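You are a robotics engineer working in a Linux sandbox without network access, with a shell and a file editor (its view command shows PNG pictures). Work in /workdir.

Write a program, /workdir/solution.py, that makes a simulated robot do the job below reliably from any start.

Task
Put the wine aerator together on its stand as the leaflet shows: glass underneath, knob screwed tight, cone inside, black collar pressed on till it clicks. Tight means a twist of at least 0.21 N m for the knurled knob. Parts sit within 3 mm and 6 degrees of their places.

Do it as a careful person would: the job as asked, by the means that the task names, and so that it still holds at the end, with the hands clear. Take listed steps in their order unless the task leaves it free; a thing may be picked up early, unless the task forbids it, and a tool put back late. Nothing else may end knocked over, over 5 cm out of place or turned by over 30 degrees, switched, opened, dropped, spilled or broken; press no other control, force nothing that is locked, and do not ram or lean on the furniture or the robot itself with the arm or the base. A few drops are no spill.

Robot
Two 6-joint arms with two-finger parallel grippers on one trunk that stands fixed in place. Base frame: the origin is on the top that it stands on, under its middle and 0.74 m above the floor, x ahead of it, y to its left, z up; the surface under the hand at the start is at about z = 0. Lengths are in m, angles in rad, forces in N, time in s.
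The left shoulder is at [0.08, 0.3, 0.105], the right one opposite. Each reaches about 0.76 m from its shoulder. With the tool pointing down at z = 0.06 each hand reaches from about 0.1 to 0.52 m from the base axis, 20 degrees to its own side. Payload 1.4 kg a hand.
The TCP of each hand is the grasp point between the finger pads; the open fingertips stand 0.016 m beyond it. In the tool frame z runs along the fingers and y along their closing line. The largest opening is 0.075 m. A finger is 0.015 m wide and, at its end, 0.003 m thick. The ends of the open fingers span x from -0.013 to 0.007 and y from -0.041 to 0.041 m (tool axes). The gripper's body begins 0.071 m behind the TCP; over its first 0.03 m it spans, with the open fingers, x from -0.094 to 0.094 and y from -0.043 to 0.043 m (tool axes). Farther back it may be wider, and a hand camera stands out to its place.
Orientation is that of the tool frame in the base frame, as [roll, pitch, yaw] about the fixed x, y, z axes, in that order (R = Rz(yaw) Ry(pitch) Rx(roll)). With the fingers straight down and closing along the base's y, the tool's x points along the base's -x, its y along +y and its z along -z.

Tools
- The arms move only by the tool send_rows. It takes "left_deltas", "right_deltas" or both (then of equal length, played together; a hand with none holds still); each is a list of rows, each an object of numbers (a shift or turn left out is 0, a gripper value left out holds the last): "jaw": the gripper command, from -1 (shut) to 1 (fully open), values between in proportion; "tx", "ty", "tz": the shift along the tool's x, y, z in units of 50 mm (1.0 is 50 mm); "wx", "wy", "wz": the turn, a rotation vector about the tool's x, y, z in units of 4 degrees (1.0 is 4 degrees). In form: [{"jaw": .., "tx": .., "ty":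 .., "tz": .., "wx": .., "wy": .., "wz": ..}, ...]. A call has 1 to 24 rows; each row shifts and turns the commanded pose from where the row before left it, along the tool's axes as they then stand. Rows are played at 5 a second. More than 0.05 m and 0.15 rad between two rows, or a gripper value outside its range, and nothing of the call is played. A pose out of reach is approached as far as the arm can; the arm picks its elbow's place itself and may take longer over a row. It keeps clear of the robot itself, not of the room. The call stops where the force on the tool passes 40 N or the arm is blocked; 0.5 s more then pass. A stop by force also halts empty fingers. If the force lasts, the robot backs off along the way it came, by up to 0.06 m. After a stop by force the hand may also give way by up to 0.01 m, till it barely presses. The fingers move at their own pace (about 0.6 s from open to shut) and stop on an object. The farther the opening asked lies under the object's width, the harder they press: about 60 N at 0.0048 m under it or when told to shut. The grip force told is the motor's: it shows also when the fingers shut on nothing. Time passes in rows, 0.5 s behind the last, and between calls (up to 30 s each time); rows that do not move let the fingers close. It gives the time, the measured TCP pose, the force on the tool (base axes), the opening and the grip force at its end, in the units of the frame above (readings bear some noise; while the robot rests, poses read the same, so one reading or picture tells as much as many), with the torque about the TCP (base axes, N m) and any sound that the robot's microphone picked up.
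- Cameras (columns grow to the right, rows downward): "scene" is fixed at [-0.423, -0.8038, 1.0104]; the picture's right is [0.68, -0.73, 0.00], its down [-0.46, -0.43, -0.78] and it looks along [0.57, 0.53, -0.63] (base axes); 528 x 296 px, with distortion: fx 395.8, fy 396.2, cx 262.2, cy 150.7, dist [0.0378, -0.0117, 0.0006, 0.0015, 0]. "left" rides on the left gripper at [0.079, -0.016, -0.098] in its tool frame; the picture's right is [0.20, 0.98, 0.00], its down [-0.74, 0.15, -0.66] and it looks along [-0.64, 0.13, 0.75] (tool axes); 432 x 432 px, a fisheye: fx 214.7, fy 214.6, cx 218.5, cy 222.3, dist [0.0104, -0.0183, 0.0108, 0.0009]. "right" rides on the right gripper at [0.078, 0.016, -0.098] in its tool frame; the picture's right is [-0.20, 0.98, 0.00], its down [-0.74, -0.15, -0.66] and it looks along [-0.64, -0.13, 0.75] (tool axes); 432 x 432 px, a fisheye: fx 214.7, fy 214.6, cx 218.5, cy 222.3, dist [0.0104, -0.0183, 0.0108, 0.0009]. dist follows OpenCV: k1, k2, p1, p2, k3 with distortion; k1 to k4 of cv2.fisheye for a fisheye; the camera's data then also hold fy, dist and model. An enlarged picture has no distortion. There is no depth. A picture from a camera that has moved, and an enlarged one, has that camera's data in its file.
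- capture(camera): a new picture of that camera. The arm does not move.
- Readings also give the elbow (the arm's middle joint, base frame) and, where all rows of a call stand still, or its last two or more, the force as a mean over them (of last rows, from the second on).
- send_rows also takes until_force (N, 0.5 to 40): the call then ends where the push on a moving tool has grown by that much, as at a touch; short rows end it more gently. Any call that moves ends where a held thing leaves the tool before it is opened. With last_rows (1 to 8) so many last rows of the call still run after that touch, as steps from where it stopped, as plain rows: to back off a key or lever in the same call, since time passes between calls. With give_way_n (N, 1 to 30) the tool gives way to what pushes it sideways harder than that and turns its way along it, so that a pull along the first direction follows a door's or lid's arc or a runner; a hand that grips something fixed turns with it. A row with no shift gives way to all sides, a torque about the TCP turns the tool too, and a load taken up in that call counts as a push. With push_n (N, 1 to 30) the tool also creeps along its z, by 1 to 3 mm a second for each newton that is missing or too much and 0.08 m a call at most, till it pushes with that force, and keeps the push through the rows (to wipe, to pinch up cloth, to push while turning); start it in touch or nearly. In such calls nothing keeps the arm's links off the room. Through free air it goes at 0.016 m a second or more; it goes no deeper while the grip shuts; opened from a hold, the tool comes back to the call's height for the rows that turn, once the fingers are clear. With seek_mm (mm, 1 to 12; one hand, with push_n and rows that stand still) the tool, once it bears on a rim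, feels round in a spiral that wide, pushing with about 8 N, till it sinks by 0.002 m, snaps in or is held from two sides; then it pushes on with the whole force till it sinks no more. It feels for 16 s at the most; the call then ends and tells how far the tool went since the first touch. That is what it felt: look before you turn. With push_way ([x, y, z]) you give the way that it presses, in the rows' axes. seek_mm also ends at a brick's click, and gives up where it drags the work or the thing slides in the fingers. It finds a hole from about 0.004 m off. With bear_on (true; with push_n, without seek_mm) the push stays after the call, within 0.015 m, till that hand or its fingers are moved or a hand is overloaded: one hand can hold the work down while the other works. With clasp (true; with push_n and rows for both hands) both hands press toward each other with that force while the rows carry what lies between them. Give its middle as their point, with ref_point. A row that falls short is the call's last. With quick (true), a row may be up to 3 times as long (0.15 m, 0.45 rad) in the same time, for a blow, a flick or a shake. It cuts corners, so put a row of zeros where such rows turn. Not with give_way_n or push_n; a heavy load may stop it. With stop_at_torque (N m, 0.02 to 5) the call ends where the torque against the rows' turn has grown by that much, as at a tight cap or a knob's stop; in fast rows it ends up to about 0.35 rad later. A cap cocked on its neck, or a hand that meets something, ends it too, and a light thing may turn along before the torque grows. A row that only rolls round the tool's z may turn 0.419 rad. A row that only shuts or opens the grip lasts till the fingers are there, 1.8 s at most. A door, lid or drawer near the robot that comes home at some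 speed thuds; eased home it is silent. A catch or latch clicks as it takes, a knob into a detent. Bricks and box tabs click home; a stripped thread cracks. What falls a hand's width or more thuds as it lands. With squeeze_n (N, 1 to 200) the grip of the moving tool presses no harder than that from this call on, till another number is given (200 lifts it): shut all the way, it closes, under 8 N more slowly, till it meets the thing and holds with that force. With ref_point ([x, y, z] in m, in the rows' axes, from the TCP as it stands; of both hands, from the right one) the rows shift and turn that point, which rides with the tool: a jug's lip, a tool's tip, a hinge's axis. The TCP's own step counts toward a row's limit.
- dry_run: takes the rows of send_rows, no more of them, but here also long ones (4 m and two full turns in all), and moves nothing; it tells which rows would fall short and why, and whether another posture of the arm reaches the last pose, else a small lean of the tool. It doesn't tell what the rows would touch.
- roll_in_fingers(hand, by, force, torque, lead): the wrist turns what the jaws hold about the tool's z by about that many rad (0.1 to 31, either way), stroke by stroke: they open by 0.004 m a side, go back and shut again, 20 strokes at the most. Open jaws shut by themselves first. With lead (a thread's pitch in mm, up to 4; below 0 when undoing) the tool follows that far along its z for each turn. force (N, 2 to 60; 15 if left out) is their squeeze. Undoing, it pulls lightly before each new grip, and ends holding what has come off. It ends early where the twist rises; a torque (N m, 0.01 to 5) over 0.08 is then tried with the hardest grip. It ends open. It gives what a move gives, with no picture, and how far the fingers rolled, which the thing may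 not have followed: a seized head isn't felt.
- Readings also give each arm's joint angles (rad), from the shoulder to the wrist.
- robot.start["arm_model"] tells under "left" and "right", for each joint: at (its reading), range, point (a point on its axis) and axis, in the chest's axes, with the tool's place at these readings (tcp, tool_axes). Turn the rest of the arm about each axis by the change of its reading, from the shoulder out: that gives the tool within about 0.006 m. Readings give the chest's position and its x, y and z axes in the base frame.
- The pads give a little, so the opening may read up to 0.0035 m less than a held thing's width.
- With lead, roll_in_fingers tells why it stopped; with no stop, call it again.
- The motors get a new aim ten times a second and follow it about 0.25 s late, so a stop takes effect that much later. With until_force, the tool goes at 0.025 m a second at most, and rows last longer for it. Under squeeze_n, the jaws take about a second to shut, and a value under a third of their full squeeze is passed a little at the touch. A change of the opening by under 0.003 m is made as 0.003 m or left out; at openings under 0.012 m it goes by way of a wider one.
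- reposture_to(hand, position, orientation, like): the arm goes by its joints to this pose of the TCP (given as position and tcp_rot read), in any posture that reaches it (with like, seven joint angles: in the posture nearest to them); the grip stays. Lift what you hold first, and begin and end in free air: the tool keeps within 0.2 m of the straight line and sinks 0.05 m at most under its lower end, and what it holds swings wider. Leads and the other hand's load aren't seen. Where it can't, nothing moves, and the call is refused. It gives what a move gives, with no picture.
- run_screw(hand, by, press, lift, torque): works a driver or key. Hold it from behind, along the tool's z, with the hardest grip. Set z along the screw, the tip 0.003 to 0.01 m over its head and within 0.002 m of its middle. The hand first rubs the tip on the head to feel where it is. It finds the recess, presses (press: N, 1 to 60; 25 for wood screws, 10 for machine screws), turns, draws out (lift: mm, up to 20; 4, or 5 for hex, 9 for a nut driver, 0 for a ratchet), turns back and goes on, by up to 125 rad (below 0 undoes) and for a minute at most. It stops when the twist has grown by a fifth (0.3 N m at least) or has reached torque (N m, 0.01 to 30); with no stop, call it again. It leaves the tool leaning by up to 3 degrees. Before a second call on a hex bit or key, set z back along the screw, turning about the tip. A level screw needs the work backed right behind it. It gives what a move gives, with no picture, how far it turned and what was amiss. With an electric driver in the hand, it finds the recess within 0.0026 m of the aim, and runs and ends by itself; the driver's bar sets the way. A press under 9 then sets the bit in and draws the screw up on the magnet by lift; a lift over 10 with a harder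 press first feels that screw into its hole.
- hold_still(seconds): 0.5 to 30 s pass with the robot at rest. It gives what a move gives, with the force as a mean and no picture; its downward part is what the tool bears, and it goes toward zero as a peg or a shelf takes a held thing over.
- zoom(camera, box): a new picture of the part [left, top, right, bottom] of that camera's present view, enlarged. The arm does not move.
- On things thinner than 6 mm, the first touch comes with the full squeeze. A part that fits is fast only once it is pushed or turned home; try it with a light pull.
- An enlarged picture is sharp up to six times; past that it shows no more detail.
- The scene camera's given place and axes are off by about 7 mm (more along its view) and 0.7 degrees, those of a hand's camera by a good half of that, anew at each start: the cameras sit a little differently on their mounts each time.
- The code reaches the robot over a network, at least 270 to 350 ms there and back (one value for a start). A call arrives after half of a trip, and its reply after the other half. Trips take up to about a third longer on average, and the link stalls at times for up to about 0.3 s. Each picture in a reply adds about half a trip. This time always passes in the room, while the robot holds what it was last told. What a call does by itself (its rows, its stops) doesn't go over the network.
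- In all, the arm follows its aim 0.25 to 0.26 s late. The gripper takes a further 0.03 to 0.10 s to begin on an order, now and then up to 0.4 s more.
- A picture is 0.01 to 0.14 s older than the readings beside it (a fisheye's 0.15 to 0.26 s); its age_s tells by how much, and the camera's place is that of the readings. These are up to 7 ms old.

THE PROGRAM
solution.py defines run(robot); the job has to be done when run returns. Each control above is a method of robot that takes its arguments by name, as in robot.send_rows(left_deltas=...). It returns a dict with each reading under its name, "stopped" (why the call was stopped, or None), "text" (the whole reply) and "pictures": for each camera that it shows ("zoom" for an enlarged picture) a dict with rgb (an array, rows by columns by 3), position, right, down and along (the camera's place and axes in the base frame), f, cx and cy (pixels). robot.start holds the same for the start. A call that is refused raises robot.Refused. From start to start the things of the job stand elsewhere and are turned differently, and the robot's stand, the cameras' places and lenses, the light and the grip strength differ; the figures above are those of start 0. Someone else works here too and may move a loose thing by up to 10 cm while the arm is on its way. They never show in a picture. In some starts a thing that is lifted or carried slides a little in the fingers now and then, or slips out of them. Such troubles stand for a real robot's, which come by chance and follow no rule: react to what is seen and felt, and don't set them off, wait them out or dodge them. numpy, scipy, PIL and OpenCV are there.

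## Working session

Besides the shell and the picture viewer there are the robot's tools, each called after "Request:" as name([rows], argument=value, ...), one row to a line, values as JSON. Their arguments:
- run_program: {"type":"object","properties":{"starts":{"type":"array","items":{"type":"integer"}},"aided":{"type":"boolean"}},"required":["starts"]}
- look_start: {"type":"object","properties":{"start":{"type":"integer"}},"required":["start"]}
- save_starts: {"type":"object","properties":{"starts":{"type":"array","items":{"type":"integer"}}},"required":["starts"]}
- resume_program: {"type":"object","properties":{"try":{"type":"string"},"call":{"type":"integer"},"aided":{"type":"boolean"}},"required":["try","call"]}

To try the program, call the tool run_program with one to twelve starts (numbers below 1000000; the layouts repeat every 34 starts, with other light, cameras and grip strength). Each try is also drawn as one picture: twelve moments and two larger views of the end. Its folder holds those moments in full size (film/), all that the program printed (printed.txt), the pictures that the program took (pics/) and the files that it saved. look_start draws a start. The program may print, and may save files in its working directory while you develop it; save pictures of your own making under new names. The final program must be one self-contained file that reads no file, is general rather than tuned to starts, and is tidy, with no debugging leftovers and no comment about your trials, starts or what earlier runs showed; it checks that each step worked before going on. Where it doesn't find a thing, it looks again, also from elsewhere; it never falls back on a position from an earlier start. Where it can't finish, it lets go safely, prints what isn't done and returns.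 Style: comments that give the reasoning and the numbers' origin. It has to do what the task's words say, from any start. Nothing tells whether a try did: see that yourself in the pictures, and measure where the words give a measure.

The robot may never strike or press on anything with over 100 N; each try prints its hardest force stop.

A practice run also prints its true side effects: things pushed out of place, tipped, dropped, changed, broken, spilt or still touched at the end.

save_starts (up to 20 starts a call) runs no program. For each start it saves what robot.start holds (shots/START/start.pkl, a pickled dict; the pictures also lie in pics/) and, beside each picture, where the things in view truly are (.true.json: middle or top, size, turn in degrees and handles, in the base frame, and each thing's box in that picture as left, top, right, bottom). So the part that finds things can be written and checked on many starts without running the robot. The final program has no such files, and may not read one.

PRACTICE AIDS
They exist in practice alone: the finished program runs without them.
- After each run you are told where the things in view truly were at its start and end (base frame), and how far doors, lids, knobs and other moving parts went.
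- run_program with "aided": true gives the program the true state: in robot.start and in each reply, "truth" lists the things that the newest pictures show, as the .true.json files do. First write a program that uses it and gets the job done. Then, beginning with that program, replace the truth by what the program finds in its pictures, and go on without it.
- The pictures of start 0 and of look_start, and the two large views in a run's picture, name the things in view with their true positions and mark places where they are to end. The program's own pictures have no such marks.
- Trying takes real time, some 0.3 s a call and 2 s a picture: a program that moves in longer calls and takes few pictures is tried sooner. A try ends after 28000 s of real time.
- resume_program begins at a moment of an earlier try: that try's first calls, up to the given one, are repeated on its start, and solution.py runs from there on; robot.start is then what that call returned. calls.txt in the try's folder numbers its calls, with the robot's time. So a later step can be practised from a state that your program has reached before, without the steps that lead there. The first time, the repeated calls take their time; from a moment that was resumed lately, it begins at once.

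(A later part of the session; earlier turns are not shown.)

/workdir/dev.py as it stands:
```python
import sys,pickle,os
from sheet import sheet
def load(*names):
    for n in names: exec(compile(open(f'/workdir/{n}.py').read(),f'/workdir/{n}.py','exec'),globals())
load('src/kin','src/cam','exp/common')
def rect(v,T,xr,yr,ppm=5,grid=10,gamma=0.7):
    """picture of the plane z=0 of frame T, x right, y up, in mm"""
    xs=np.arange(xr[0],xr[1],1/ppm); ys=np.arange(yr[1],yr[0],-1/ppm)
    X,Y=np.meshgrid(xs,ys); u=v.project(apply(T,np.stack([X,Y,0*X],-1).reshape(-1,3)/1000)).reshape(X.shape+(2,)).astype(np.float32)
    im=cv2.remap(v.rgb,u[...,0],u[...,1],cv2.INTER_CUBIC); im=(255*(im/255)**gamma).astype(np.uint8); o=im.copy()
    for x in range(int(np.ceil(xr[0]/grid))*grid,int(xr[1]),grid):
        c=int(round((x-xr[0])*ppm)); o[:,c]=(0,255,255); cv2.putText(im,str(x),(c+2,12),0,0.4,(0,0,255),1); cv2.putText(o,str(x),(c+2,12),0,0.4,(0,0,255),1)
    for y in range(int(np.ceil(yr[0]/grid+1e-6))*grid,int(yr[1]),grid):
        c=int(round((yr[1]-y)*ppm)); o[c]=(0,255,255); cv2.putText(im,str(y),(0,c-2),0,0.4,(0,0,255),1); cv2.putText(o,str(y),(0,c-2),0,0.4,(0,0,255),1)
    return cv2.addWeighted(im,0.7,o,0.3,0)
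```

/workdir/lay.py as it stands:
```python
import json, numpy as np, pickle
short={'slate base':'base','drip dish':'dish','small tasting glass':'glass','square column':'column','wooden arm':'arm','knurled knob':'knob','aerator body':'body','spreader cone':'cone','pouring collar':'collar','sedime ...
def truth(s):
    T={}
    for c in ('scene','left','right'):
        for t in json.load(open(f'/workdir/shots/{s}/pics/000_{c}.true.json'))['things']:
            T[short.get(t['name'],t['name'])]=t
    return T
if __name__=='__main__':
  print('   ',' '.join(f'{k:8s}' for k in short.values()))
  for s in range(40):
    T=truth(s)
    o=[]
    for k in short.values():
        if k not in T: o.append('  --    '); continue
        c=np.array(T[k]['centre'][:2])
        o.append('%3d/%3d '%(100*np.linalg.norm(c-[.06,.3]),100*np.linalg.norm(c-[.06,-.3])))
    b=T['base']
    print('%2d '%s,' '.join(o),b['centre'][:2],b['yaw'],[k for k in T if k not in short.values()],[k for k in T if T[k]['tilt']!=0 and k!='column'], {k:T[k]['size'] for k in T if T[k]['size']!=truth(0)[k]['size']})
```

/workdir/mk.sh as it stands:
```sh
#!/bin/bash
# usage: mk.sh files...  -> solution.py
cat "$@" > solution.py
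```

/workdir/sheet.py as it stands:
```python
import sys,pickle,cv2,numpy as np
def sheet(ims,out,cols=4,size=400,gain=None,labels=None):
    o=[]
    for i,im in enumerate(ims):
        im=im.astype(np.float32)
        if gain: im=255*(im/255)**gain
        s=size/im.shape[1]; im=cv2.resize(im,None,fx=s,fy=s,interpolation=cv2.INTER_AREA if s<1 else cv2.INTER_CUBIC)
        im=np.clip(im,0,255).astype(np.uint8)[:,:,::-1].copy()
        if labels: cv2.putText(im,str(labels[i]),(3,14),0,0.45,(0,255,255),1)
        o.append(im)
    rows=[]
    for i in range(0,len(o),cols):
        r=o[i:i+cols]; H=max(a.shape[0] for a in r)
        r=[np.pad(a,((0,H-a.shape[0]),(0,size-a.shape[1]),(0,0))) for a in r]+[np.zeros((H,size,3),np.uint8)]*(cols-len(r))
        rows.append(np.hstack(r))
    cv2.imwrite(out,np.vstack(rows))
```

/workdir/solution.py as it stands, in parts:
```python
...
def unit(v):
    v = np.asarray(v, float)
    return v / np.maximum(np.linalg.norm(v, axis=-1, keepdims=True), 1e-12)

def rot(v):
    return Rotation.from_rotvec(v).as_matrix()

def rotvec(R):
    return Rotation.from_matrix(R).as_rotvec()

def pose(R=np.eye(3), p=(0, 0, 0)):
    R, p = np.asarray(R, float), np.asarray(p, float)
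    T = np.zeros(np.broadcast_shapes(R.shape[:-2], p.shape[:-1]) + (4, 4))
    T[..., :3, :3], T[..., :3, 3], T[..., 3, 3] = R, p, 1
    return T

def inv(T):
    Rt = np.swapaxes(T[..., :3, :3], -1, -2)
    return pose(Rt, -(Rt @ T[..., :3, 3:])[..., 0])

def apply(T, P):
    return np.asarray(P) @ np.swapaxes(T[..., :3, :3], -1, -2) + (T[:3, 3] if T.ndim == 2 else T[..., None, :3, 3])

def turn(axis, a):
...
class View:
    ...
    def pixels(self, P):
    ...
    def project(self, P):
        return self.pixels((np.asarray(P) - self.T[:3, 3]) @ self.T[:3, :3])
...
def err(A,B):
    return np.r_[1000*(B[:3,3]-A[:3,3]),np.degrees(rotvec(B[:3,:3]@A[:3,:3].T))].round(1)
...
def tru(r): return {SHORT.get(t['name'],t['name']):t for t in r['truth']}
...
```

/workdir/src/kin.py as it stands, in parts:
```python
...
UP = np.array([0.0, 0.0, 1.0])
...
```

View /workdir/tmp/a.png

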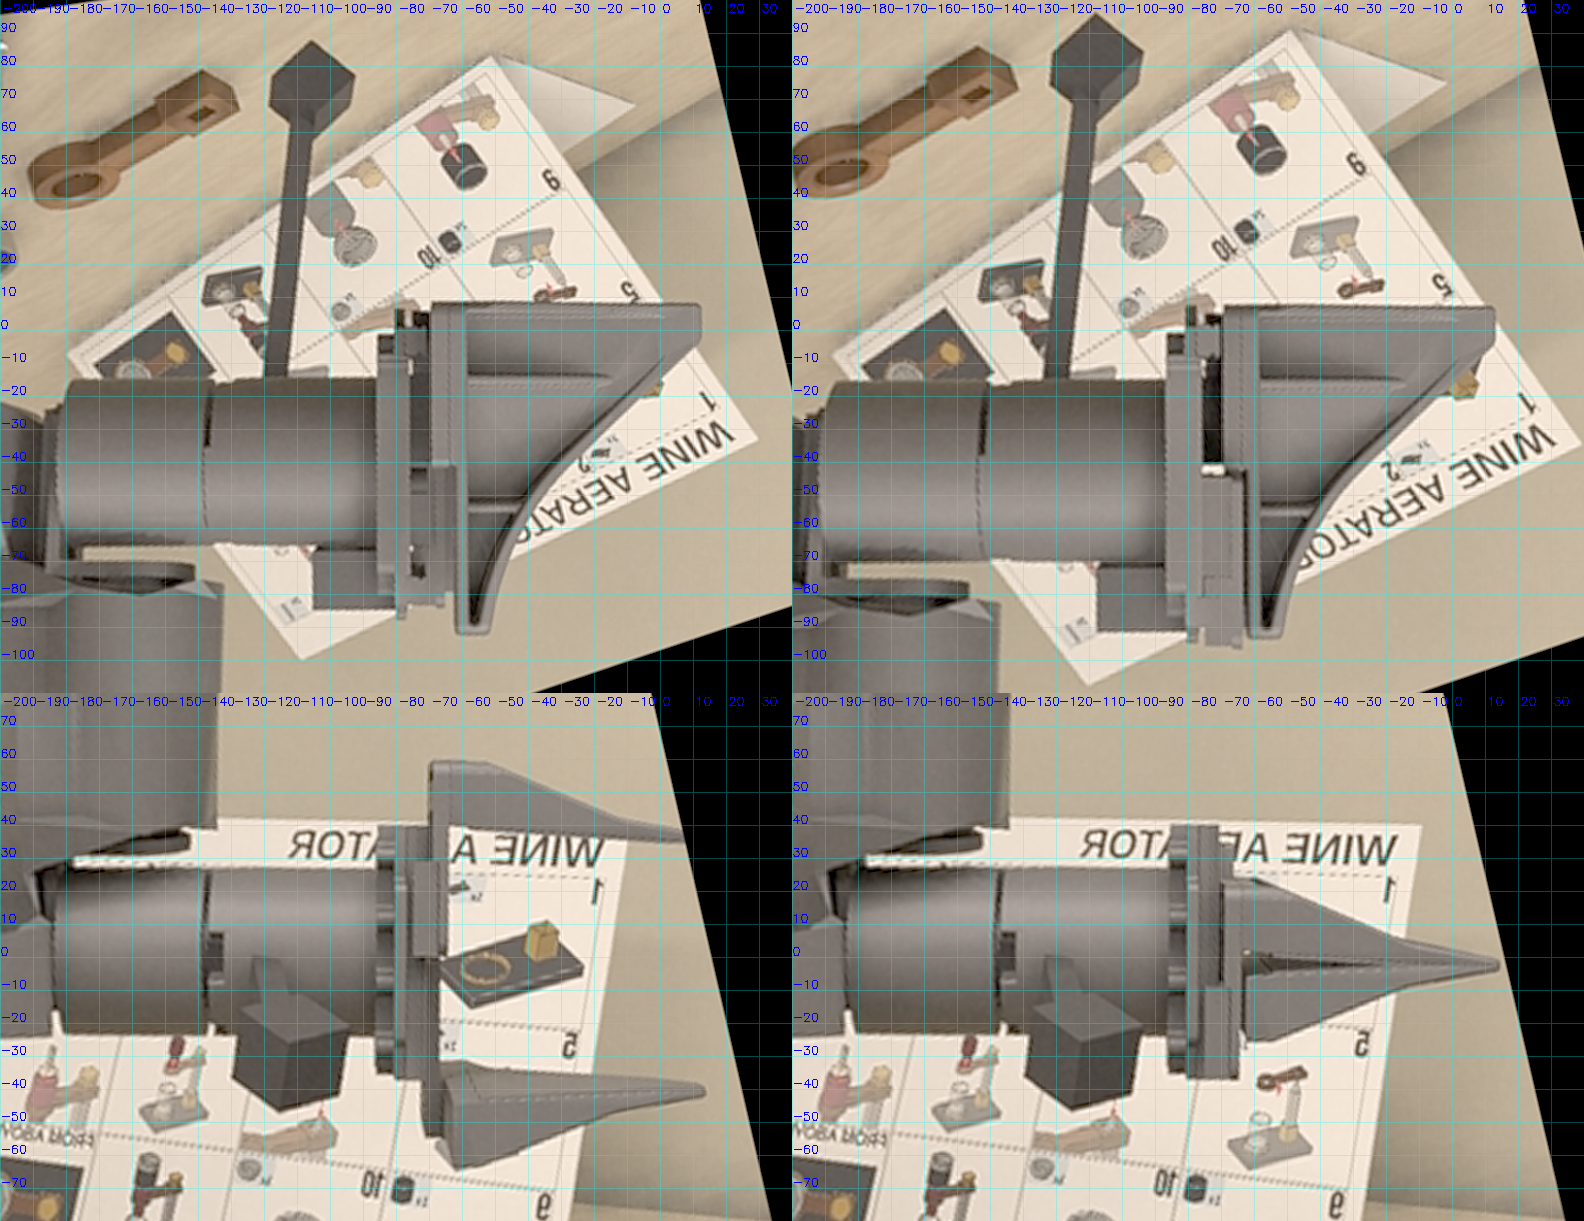

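```bash
cd /workdir
cat > src/shape.py <<'E'

class Lathe:
    CELL = 0.00025

    def __init__(self, profile, at=(0, 0, 0), box=None):
        p = np.array([(*v, 1)[:3] for v in profile], float)
        self.rz, self.weight = p[:, :2] / 1000, p[:, 2]
        self.at = np.array(at) / 1000
        self.box = None if box is None else np.array(box) / 1000
        self.table = None

    def raster(self):
        self.cell = max(self.CELL, np.ptp(self.rz, axis=0).max() / 800)
        self.low, self.high = np.array([0, self.rz[:, 1].min() - 0.002]), self.rz.max(0) + 0.002
        grid = np.stack(np.meshgrid(*[np.arange(a, b + self.cell, self.cell) for a, b in zip(self.low, self.high)], indexing="ij"), -1)
        poly = np.where((self.rz[:, :1] == 0) & (np.arange(2) == 0), -1.0, self.rz)
        poly = np.array([q for a, b, c in zip(self.rz, poly, np.roll(self.rz, 1, 0)) for q in ((a,) if a[0] else (b, a) if c[0] == 0 else (a, b))])
        dist, inside = np.full(grid.shape[:2], np.inf), np.zeros(grid.shape[:2], bool)
        for a, b in zip(poly, np.roll(poly, -1, 0)):
            t = np.clip((grid - a) @ (b - a) / max((b - a) @ (b - a), 1e-12), 0, 1)
            dist = np.minimum(dist, np.linalg.norm(grid - a - t[..., None] * (b - a), axis=-1))
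            if a[1] != b[1]:
                cut = a[0] + (grid[..., 1] - a[1]) * (b[0] - a[0]) / (b[1] - a[1])
                inside ^= ((a[1] > grid[..., 1]) != (b[1] > grid[..., 1])) & (grid[..., 0] < cut)
        self.table = np.where(inside, -dist, dist).astype(np.float32)

    def distance(self, P):
        if self.table is None:
            self.raster()
        x, y, z = P[..., 0] - self.at[0], P[..., 1] - self.at[1], P[..., 2] - self.at[2]
        r = np.hypot(x, y) if self.box is None else np.maximum(np.maximum(abs(x) - self.box[0], abs(y) - self.box[1]), 0)
        rc, zc = np.minimum(r, self.high[0]), np.clip(z, self.low[1], self.high[1])
        d = self.table[(rc / self.cell + 0.5).astype(int), ((zc - self.low[1]) / self.cell + 0.5).astype(int)]
        out = np.hypot(r - rc, z - zc)
        return np.where(out > 0, np.hypot(d, out), d)

    def edges(self, eye, step):
        """Points, directions and weights of the creases and, seen from eye, the outlines."""
        out = []

        def line(a, b, w):
            n = max(1, int(round(np.linalg.norm(b - a) / step)))
            t = (np.arange(n)[:, None] + 0.5) / n
            out.append(np.c_[a + t * (b - a), np.tile(unit(b - a), (n, 1)), np.full(n, w)])

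        def corners(r, z):
            return np.c_[np.array([[1, 1], [-1, 1], [-1, -1], [1, -1]]) * (self.box + r), np.full(4, z)]

        x, y, height = eye - self.at
        for (r, z), w, (r2, z2), w2 in zip(self.rz, self.weight, np.roll(self.rz, -1, 0), np.roll(self.weight, -1)):
            if r == 0:
                continue
            if self.box is not None:
                c = corners(r, z)
                for a, b, e in zip(c, np.roll(c, -1, 0), corners(r2, z2)):
                    if w:
                        line(a, b, w)
                    if r2 and abs(z2 - z) > 0.004:
                        line(a, e, max(w, w2))
                continue
            if w:
                t = np.linspace(0, 2 * np.pi, max(8, int(2 * np.pi * r / step)), endpoint=False)
                o = np.ones_like(t)
                out.append(np.c_[r * np.cos(t), r * np.sin(t), z * o, -np.sin(t), np.cos(t), 0 * o, w * o])
            if z2 > z + 0.003:
                c = (r + (r2 - r) / (z2 - z) * (height - z)) / max(np.hypot(x, y), 1e-6)
                for t in np.arctan2(y, x) + np.array([-1, 1]) * np.arccos(np.clip(c, -1, 1)):
                    line(np.array([r * np.cos(t), r * np.sin(t), z]), np.array([r2 * np.cos(t), r2 * np.sin(t), z2]), float(abs(c) < 1))
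        out = np.vstack(out)
        out[:, :3] += self.at
        return out

    def corners(self):
        r = self.rz[:, 0].max() + (np.zeros(2) if self.box is None else self.box)
        return self.at + np.array([[-r[0], -r[1], self.rz[:, 1].min()], [r[0], r[1], self.rz[:, 1].max()]])


class Shape:
    def __init__(self, *solids, clear=False):
        self.solids, self.clear = solids, clear
        c = np.vstack([s.corners() for s in solids])
        self.low, self.high = c.min(0), c.max(0)
        self.middle, self.radius = (self.low + self.high) / 2, np.linalg.norm(self.high - self.low) / 2

    def distance(self, P):
        return np.min([s.distance(P) for s in self.solids], 0)

    def edges(self, eye, step):
        return np.vstack([s.edges(eye, step) for s in self.solids])

    def hides(self, P, eye, slack=-0.0003):
        """Which points lie behind this shape, by marching along the rays to the eye."""
        hidden = np.zeros(len(P), bool)
        way = unit(eye - P)
        mid = ((self.middle - P) * way).sum(1)
        half = np.sqrt(np.maximum((self.radius + 0.005) ** 2 - ((self.middle - P) ** 2).sum(1) + mid ** 2, 0))
        t, end = np.maximum(mid - half, 0), np.minimum(mid + half, np.linalg.norm(eye - P, axis=1))
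        live = np.nonzero(t < end)[0]
        while len(live):
            steps = t[live, None] + np.arange(6) * 0.0012
            d = self.distance(P[live, None] + steps[..., None] * way[live, None])
            hidden[live] = (d < slack).any(1)
            t[live] = steps[:, -1] + np.maximum(d[:, -1] - slack, 0.0012)
            live = live[~hidden[live] & (t[live] < end[live])]
        return hidden

E
cat > src/parts.py <<'E'

PARTS = {
    "base": Shape(
        Lathe([(0, 0), (55, 0), (55, 15), (54, 16), (0, 16)], box=(35, 0)),
        Lathe([(10.5, 16), (16, 16), (16, 60), (13.5, 60), (10.5, 56)], at=(-50, 0, 0), box=(0, 0)),
        Lathe([(31, 16), (35, 16), (35, 21), (33.5, 21), (31, 18)], at=(40, 0, 0))),
    "dish": Shape(Lathe([(0, 0), (28.5, 0), (30, 1.5), (30, 17), (28.5, 17), (26, 14), (26, 3), (0, 3)])),
    "glass": Shape(Lathe([(0, 0), (23, 0), (25.7, 74), (24, 74), (21.5, 6), (0, 6)]), clear=True),
    "column": Shape(
        Lathe([(0, 0), (8, 0), (10, 2), (10, 134), (7, 134), (7, 147), (5.5, 148.5), (0, 148.5)], box=(0, 0)),
        Lathe([(0, 148.5), (4, 148.5), (4, 157.5), (2.8, 159), (0, 159)])),
    "arm": Shape(
        Lathe([(10, 0), (17, 0), (17, 16), (10, 16), (7.5, 13), (7.5, 3)], box=(0, 0)),
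        Lathe([(0, 1), (12, 1), (12, 15), (0, 15)], at=(42, 0, 0), box=(15, 0)),
        Lathe([(15.5, 0), (25, 0), (25, 16), (19, 16), (15.5, 12)], at=(90, 0, 0))),
    "knob": Shape(Lathe([(0, 0), (10.5, 0), (10.5, 5), (15.7, 5), (15.7, 19), (13.5, 22), (0, 22)])),
    "body": Shape(Lathe([(0, 0), (12.5, 0), (14.5, 2), (14.5, 46), (23, 48), (23, 84), (21.5, 86), (19, 86), (19, 55), (0, 55)])),
    "cone": Shape(Lathe([(0, 0), (15, 0), (17.6, 3), (5.5, 14), (5.5, 43), (3.5, 45), (0, 45)])),
    "collar": Shape(Lathe([(25.5, 0), (28, 0), (28, 44), (26.5, 44), (24.5, 42), (24.5, 20), (19, 16), (19, 13), (23.3, 13), (23.3, 3)])),
    "sieve": Shape(Lathe([(0, 0), (20, 0), (24, 5), (24, 11), (28, 11), (28, 23), (22.5, 23), (19.5, 20), (19.5, 4), (0, 4)])),
}
E
cat > src/fit.py <<'E'

def soft_picture(view):
    if not hasattr(view, "soft"):
        a = np.sqrt(view.rgb.astype(np.float32) + 12)
        a = a @ np.float32([[1 / 3, 0.8, 0.4], [1 / 3, 0, -0.8], [1 / 3, -0.8, 0.4]])
        a[..., 0], a[..., 1:] = cv2.GaussianBlur(a[..., 0], (0, 0), 0.7), cv2.GaussianBlur(a[..., 1:], (0, 0), 1.2)
        view.soft = a
        view.gy, view.gx = np.gradient(a, axis=(0, 1))
        view.grain = max(0.012, float(np.percentile(np.linalg.norm(view.gx, axis=2)[view.rgb.max(2) > 25], 50)))
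    return view.soft


def outline(view, shape, T, others=(), px=4.0):
    """The edge points of a shape at pose T that the view can see."""
    eye = apply(inv(T), view.T[:3, 3])
    E = shape.edges(eye, px * np.linalg.norm(eye - shape.middle) / view.f[0])
    u = view.project(apply(T, E[:, :3]))
    E = E[(E[:, 6] > 0) & (u > 3).all(1) & (u < view.size - 4).all(1)]
    if not shape.clear:
        E = E[~shape.hides(E[:, :3], eye)]
    for other, To, slack in others:
        if not other.clear:
            back = inv(To)
            E = E[~other.hides(apply(back @ T, E[:, :3]), apply(back, view.T[:3, 3]), slack)]
    return E


def in_picture(view, T, E):
    P = apply(T, E[:, :3])
    u = view.project(P)
    t = unit(view.project(P + 1e-4 * E[:, 3:6] @ T[:3, :3].T) - u)
    return P, u, t[:, ::-1] * [-1, 1]


def contrast(view, u, n, offsets):
    """How strongly the picture changes across the edge at each offset, from 0 to 1."""
    soft_picture(view)
    at = (u[:, None, None] + offsets[:, None, None] * n[:, None, None] + np.array([-1.5, 0, 1.5])[:, None] * (n[:, ::-1] * [-1, 1])[:, None, None])
    at = at.astype(np.float32).reshape(len(u), -1, 2)
    gx, gy = (cv2.remap(g, at, None, cv2.INTER_LINEAR).reshape(len(u), -1, 3, 3).mean(2) for g in (view.gx, view.gy))
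    nx, ny = n[:, 0, None, None], n[:, 1, None, None]
    across, along = np.linalg.norm(gx * nx + gy * ny, axis=2), np.linalg.norm(gx * ny - gy * nx, axis=2)
    return across, np.maximum(across - along, 0) ** 2 / (across ** 2 + (3 * view.grain) ** 2)


def nearest_edges(view, u, n, reach):
    s = np.arange(-reach - 1, reach + 1.01, 0.5)
    g, sure = contrast(view, u, n, s)
    a, b, c = g[:, :-2], g[:, 1:-1], g[:, 2:]
    score = np.where((b >= a) & (b > c), sure[:, 1:-1], 0)
    k = (score * np.exp(-(s[1:-1] / reach) ** 2)).argmax(1)
    i = np.arange(len(u))
    a, b, c = a[i, k], b[i, k], c[i, k]
    return s[k + 1] + 0.25 * np.clip((a - c) / np.minimum(a - 2 * b + c, -1e-9), -1, 1), score[i, k]


def nudge(T, x, centre):
    R = rot(x[3:])
    return pose(R, centre + x[:3] - R @ centre) @ T


def refine(view, E, T, info, reaches=(4, 3, 2, 1.5, 1.5), T0=None):
    T0 = T if T0 is None else T0
    for reach in reaches:
        P, u, n = in_picture(view, T, E)
        d, w = nearest_edges(view, u, n, reach)
        Jt = np.stack([((view.project(P + 1e-5 * e) - u) * n).sum(1) / 1e-5 for e in np.eye(3)], 1)
        J = np.c_[Jt, np.cross(P - T[:3, 3], Jt)]
        off = np.r_[T[:3, 3] - T0[:3, 3], rotvec(T[:3, :3] @ T0[:3, :3].T)]
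        x = np.zeros(6)
        for scale in (reach / 2, reach / 3, reach / 3):
            k = w * E[:, 6] / (1 + ((d - J @ x) / scale) ** 2) ** 2
            H = (J.T * k) @ J / 4
            x = np.linalg.solve(H + info, (J.T * k) @ d / 4 - info @ off)
        T = nudge(T, x, T[:3, 3])
    return T, H, float(k.sum() / E[:, 6].sum())


def response_maps(view, spread):
    if not hasattr(view, "maps"):
        view.maps = {}
    if spread not in view.maps:
        soft_picture(view)
        maps = []
        for a in np.arange(12) * np.pi / 12:
            c, s = np.float32(np.cos(a)), np.float32(np.sin(a))
            smear = np.zeros((7, 7), np.float32)
            for t in np.linspace(-2.4, 2.4, 9):
                smear[int(round(3 + t * c)), int(round(3 - t * s))] += 1 / 9
            g = cv2.filter2D(np.dstack([view.gx * c + view.gy * s, view.gx * s - view.gy * c]), -1, smear) ** 2
            across, along = np.sqrt(g[..., 0] + g[..., 1] + g[..., 2]), np.sqrt(g[..., 3] + g[..., 4] + g[..., 5])
            m = np.maximum(across - along, 0) ** 2 / (across ** 2 + np.float32(2.5 * view.grain) ** 2)
            maps.append(cv2.GaussianBlur(m, (0, 0), spread) - 0.7 * cv2.GaussianBlur(m, (0, 0), spread + 5))
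        view.maps[spread] = np.array(maps)
    return view.maps[spread]


def slide(view, E, T, reach, spread=1.0):
    """Score of the outline for each shift within reach pixels."""
    _, u, n = in_picture(view, T, E)
    maps = response_maps(view, spread)
    bins = np.round(np.arctan2(n[:, 1], n[:, 0]) * 12 / np.pi).astype(int) % 12
    total = np.zeros((2 * reach + 1, 2 * reach + 1), np.float32)
    for (x, y), b, w in zip(np.round(u).astype(int) - reach, bins, E[:, 6].astype(np.float32)):
        part = maps[b, max(y, 0):max(y + 2 * reach + 1, 0), max(x, 0):max(x + 2 * reach + 1, 0)]
        total[max(-y, 0):max(-y, 0) + part.shape[0], max(-x, 0):max(-x, 0) + part.shape[1]] += w * part
    return total / E[:, 6].sum()


def locate(view, shape, T0, cov, others=(), tries=40, keep=4):
    """Fit a shape whose pose is T0 with covariance cov (shift, then turn about its origin)."""
    E = outline(view, shape, T0, others)
    if len(E) < 20:
        return T0, np.zeros((6, 6)), 0.0
    info = np.linalg.inv(cov)
    mid = E[:, :3].mean(0)
    centre = view.project(apply(T0, mid))
    J = np.stack([(view.project(apply(nudge(T0, 1e-5 * e, T0[:3, 3]), mid)) - centre) / 1e-5 for e in np.eye(6)], 1)
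    S = J @ cov @ J.T + np.eye(2)
    gain = cov @ J.T @ np.linalg.inv(S)
    reach = int(min(3.5 * np.sqrt(np.linalg.eigvalsh(S)[-1]), 130))
    grid = np.stack(np.meshgrid(*[np.arange(-reach, reach + 1)] * 2), -1)
    far = 0.002 * ((grid @ np.linalg.inv(S)) * grid).sum(-1)
    few = E[::max(1, len(E) // 130)]
    rng = np.random.default_rng(0)
    draws = rng.multivariate_normal(np.zeros(6), 1.4 * (cov - gain @ J @ cov), tries, check_valid="ignore")
    draws[0] = 0
    found = []
    for x in draws:
        score = slide(view, few, nudge(T0, x, T0[:3, 3]), reach, 1.6) - far
        k = np.unravel_index(score.argmax(), score.shape)
        T = nudge(T0, x + gain @ grid[k], T0[:3, 3])
        found.append((score[k], T))
    found.sort(key=lambda f: -f[0])
    best = None
    for _, T in found[:keep]:
        T = refine(view, E, T, info, (5, 4, 3, 2, 2, 1.5), T0)[0]
        T, H, q = refine(view, E, T, info, (1.5,), T0)
        if best is None or q > best[0]:
            best = q, T
    E = outline(view, shape, best[1], others, 3.0)
    if len(E) < 20:
        return T0, np.zeros((6, 6)), 0.0
    return refine(view, E, best[1], info, (2, 1.5, 1.5), T0)
E
cat >> dev.py <<'E'
load('src/shape','src/parts','src/fit')
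def truth_pose(t,name):
    s=PARTS[name]; R=turn(2,np.radians(t['yaw']))
    if name=='column' and t['tilt']>45: R=R@turn(0,np.pi/2)
    return pose(p=t['centre'])@R@pose(p=-s.middle)
def overlay(v,items,k=2,gamma=0.7,others=()):
    im=cv2.resize((255*(v.rgb/255)**gamma).astype(np.uint8),None,fx=k,fy=k,interpolation=cv2.INTER_CUBIC)
    for i,(s,T) in enumerate(items):
        E=outline(v,s,T,others,3.0); u=(v.project(apply(T,E[:,:3]))+0.5)*k-0.5
        for p in u: cv2.circle(im,(int(p[0]*16),int(p[1]*16)),12,[(0,255,0),(255,0,255),(0,255,255),(255,128,0)][i%4],-1,cv2.LINE_AA,4)
    return im
def cam_cov(v,T,pos=0.004,ang=0.05):
    # uncertainty of a thing's pose that follows from the camera's
    d=T[:3,3]-v.T[:3,3]; A=np.eye(6); A[:3,3:]=-np.cross(np.eye(3),d)
    return A@np.diag([pos**2]*3+[ang**2]*3)@A.T
E
cat > t.py <<'E'
from dev import *
import time
data=[]
for run in ('008_start30','009_start3','009_start22','009_start14','010_start27'):
    for l in pickle.load(open(f'runs/{run}/log.pkl','rb')):
        n=l['tag']
        if n not in PARTS or n not in tru(l): continue
        v=View(l['pic']); T=truth_pose(tru(l)[n],n)
        t0=time.time()
        cov=cam_cov(v,T,0.006,0.03 if l['cam']!='scene' else 0.008)
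        T2,H,q=locate(v,PARTS[n],T,cov,tries=60)
        print(run,n,l['cam'],'%.2f'%q,err(T,T2),'%.1fs'%(time.time()-t0),'%.3f'%v.grain) if run[:3]!='009' else 0
        data.append(dict(n=n,v=v,T=T2,q=q,run=run,cam=l['cam'],T0=T))
for d in data: d['v'].__dict__.pop('maps',None)
pickle.dump(data,open('tmp/fits.pkl','wb'))
E
python3 t.py
```

```text
008_start30 base left 0.44 [-7.4  1.  10.1  0.   0.5 -2.5] 0.2s 0.036
008_start30 base left 0.43 [-3.2  4.1  8.7  1.   0.7 -1.9] 0.2s 0.033
008_start30 base left 0.35 [ 0.5  3.1  8.5  0.7 -0.6 -1.7] 0.2s 0.037
008_start30 dish left 0.15 [-4.5  1.4 10.9  0.2  0.8 -0. ] 0.3s 0.026
008_start30 dish left 0.29 [-2.9  2.9  3.6  0.8  0.7  0.1] 0.3s 0.025
008_start30 dish left 0.27 [ 4.7  0.1  5.4  0.1 -1.4  0.2] 0.3s 0.028
008_start30 glass right 0.29 [-5.   3.8 -3.   0.2  0.7  0.2] 0.3s 0.030
008_start30 glass right 0.26 [-4.8 -1.  -1.4 -3.2  0.3  0.8] 0.2s 0.037
008_start30 glass right 0.25 [  3.4 -10.7  -3.   -1.1  -0.7  -0.7] 0.3s 0.038
008_start30 column right 0.02 [ 6.  -2.7 -0.3 -0.3 -0.8  0.2] 0.2s 0.033
008_start30 column right 0.02 [ 0.5 -0.2 -0.3 -0.   0.  -0.1] 0.2s 0.041
008_start30 column right 0.02 [-10.2   0.7   6.6   0.7   1.    1. ] 0.2s 0.048
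008_start30 arm left 0.23 [ 2.7 -5.5  4.1 -0.3 -0.7 -2.6] 0.2s 0.027
008_start30 arm left 0.25 [-5.3 -1.   3.1  0.6  1.6 -1.6] 0.2s 0.029
008_start30 arm left 0.28 [ 3.7  0.2  5.9  0.2 -1.4 -0.4] 0.2s 0.033
008_start30 knob left 0.24 [-4.6 -0.8 11.7 -0.7  0.3 -0. ] 0.4s 0.026
008_start30 knob left 0.21 [-2.7  2.8  9.3  0.7 -0.6 -0. ] 0.5s 0.023
008_start30 knob left 0.22 [-3.2  6.   4.   0.6 -0.4  0.4] 0.4s 0.027
008_start30 body right 0.21 [13.4 -4.5  9.6 -0.1 -2.4 -0. ] 0.3s 0.037
008_start30 body right 0.33 [  0.6 -15.6   7.7  -2.9  -0.6  -0.6] 0.3s 0.039
008_start30 body right 0.31 [-5.3 -7.2 -5.2 -2.5  1.6 -0.1] 0.3s 0.038
008_start30 cone right 0.21 [-4.   6.2  2.3  0.4  0.9  0.2] 0.4s 0.028
008_start30 cone right 0.18 [-10.   -7.8   1.4  -2.9   1.4   0.2] 0.4s 0.029
008_start30 cone right 0.12 [-14.8  -1.6  -7.1  -0.4   2.1  -0.2] 0.4s 0.031
008_start30 collar right 0.14 [-10.5  -8.3   3.3  -0.5   0.9  -0.1] 0.4s 0.030
008_start30 collar right 0.24 [-7.1 -8.9 -2.2 -2.3 -0.2  0.3] 0.3s 0.032
008_start30 collar right 0.25 [  7.7 -13.9  -3.7  -1.   -0.3  -1.3] 0.3s 0.039
008_start30 sieve right 0.24 [-3.3 10.   3.4  1.2  0.4  0.2] 0.4s 0.033
008_start30 sieve right 0.11 [-11.   -8.2  -4.1  -0.4   1.4  -0.7] 0.3s 0.034
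008_start30 sieve right 0.06 [-21.9   8.3  -7.    0.4   1.8   0.2] 0.4s 0.032
010_start27 base left 0.32 [-4.8 -6.7  5.9 -0.6 -0.6 -2.6] 0.4s 0.030
010_start27 base left 0.32 [ 1.5 -1.6  2.7  0.  -0.4 -2.9] 0.4s 0.034
010_start27 base left 0.31 [ 1.2 -3.   3.2  0.3 -0.4 -2.6] 0.4s 0.034
010_start27 base left 0.33 [-1.7 -5.2  3.2  0.1 -0.6 -2.5] 0.4s 0.026
010_start27 base left 0.32 [-1.7 -7.1  4.8 -0.3 -0.4 -2.5] 0.4s 0.027
010_start27 base left 0.36 [-1.4 -7.6  4.   0.4 -0.7 -2. ] 0.4s 0.037
010_start27 base left 0.34 [-3.8 -6.   0.1  0.3  0.1 -2.5] 0.4s 0.033
010_start27 base left 0.38 [-2.2 -3.7 -0.4  0.5  0.3 -2.2] 0.3s 0.035
010_start27 base left 0.31 [-0.4 -5.3  2.9  1.4  0.9 -2. ] 0.4s 0.028
010_start27 base left 0.38 [ 2.4 -7.9  5.1  0.6  0.4 -2.3] 0.4s 0.030
010_start27 base left 0.35 [ 3.9 -6.4  3.4 -0.3  0.9 -2.6] 0.3s 0.033
010_start27 base left 0.26 [ 4.8 -3.5  3.3 -0.5 -0.4 -2.9] 0.4s 0.032
010_start27 base left 0.26 [ 4.5 -7.2  2.8 -0.8 -0.8 -2.4] 0.3s 0.036
010_start27 base left 0.30 [-2.5 -7.3  8.1 -0.2 -1.4 -2. ] 0.4s 0.035
010_start27 base right 0.32 [ 2.1 12.1 12.   1.3 -2.8  3.1] 0.4s 0.029
010_start27 base right 0.31 [ 0.7  7.3  9.8  0.9 -2.8  2.8] 0.4s 0.029
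010_start27 base right 0.31 [-0.8  6.9  7.4  0.9 -2.3  3.2] 0.4s 0.029
010_start27 base right 0.30 [-0.1 10.  13.   1.  -1.5  2.7] 0.4s 0.035
010_start27 base right 0.32 [-6.4 15.  11.7  1.1 -0.5  2.6] 0.4s 0.033
010_start27 base right 0.35 [-1.4 14.6 12.7  0.9 -1.3  2.2] 0.4s 0.030
010_start27 base right 0.23 [-9.9 23.4 17.3  1.6 -1.2  3. ] 0.4s 0.034
010_start27 base right 0.24 [-3.4 14.6  7.   0.9 -0.3  2.7] 0.4s 0.030
010_start27 base right 0.31 [ 4.6 10.8 11.   1.4 -3.   2.7] 0.4s 0.031
010_start27 base right 0.18 [ 2.2 11.6 13.6  0.5 -1.1  2.6] 0.4s 0.030
010_start27 base right 0.26 [ 0.2 17.4 23.8  1.4 -2.1  2.5] 0.4s 0.032
010_start27 base right 0.25 [-0.3 15.1 14.1  0.4 -2.4  2.1] 0.4s 0.035
010_start27 base right 0.22 [-1.4 12.2 19.6  2.6 -1.2  1.4] 0.3s 0.036
010_start27 base right 0.25 [ 4.6  9.4 13.3  1.4 -2.7  1.8] 0.4s 0.031
010_start27 base scene 0.36 [-6.7  6.8 -9.4  0.4  0.3 -0.5] 0.3s 0.025
```

```bash
cd /workdir; sed -i 's/R=R@turn(0,np.pi\/2)/R=R@turn(1,-np.pi\/2)/' dev.py; python3 t.py | grep column; cat > t2.py <<'E'
from dev import *
D=pickle.load(open('tmp/fits.pkl','rb'))
def crop(d,k=2):
    v=d['v']; im=overlay(v,[(PARTS[d['n']],d['T'])],k); E=PARTS[d['n']].edges(np.array([1.,0,0]),0.003); u=v.project(apply(d['T'],E[:,:3]))*k
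    c=(u.min(0)+u.max(0))/2; w=np.ptp(u,axis=0).max()/2*1.12
    return cv2.getRectSubPix(im,(int(2*w),int(2*w)),tuple(map(float,c)))
if __name__=='__main__':
    pick=[]
    for a in sys.argv[1:]:
        n,i=a.split(':'); pick.append([d for d in D if d['n']==n][int(i)])
    sheet([crop(d,4) for d in pick],'tmp/a.png',3,520)
E
python3 t2.py base:1 base:7 base:12 column:0 column:5 arm:0 arm:1 body:2 body:4
```

```text
008_start30 column right 0.45 [-4.8 -2.3  0.9 -0.7  0.3  2.1] 0.2s 0.033
008_start30 column right 0.37 [-0.8 -6.9 -5.1 -1.4 -0.1  0.7] 0.2s 0.041
008_start30 column right 0.40 [14.4 -1.5 -5.7 -0.2 -1.7 -0.1] 0.2s 0.048
```

View /workdir/tmp/a.png

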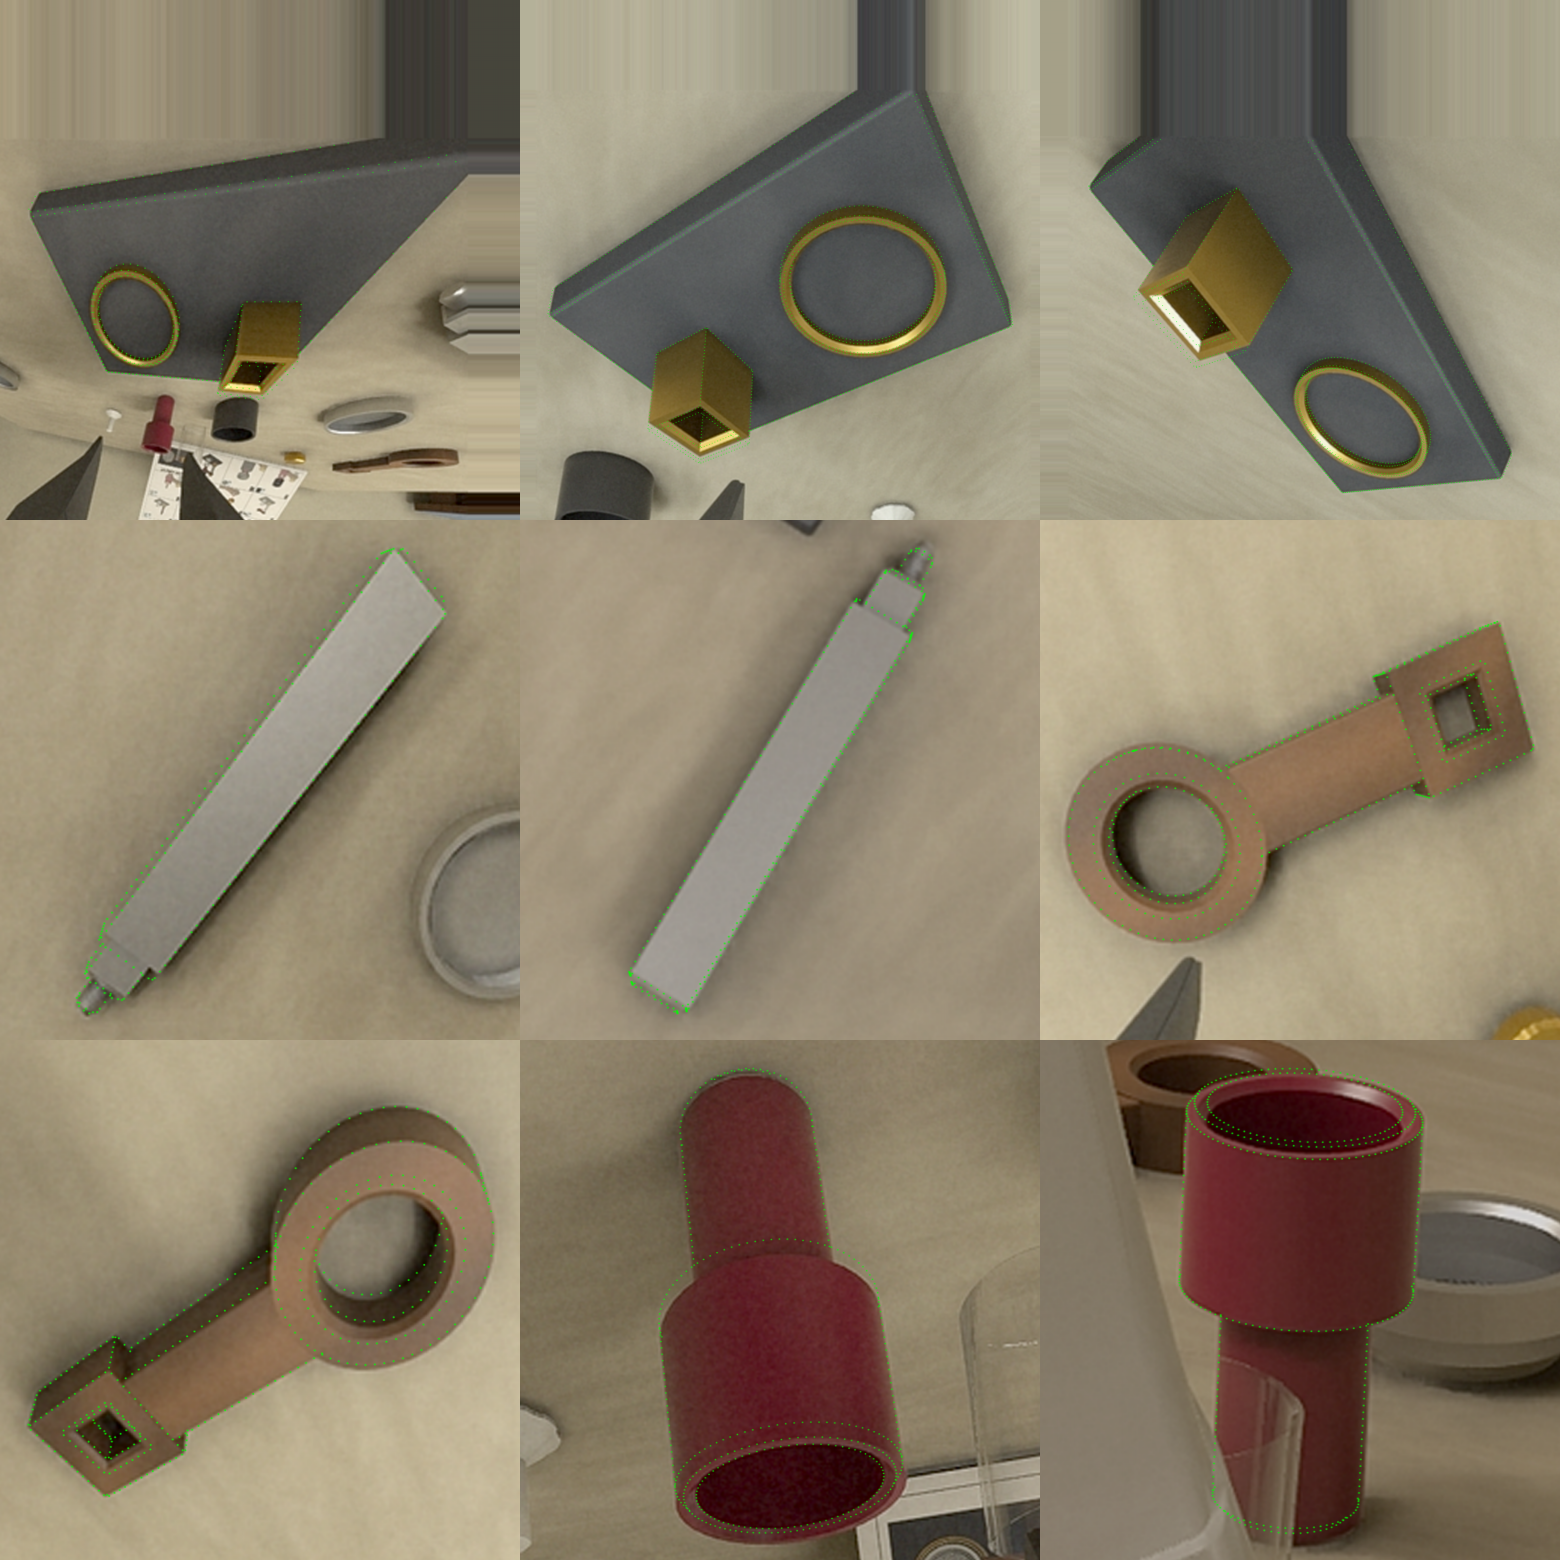

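```bash
cd /workdir; cat > t3.py <<'E'
from dev import *
D=pickle.load(open('tmp/fits.pkl','rb'))
ims=[]
for n,run,zr in (('body','009_start22',(-10,100)),('glass','009_start3',(-15,95)),('collar','009_start22',(-20,60)),('dish','009_start3',(-20,40)),('sieve','009_start3',(-20,40)),('knob','009_start3',(-15,45)),):
    d=[d for d in D if d['n']==n and d['run']==run][0]; v=d['v']; p=d['T'][:3,3]
    w=v.T[:3,3]-p; print(n,np.degrees(np.arcsin(unit(w)[2])),d['q']); w=unit(w*[1,1,0])
    ims.append(rect(v,pose(np.array([np.cross(UP,w),UP,w]).T,p),(-37,37),zr,7,5,0.6))
sheet(ims,'tmp/a.png',3,518)
E
python3 t3.py
```

```text
body 24.37842499124161 0.2123208545879421
glass 18.683031640595093 0.18112559328437924
collar 27.867625136697846 0.20760609690912252
dish 25.103221342371903 0.17297743291080664
sieve 18.20912242072516 0.1918327065390535
knob 21.161481874266933 0.185572626691034
```

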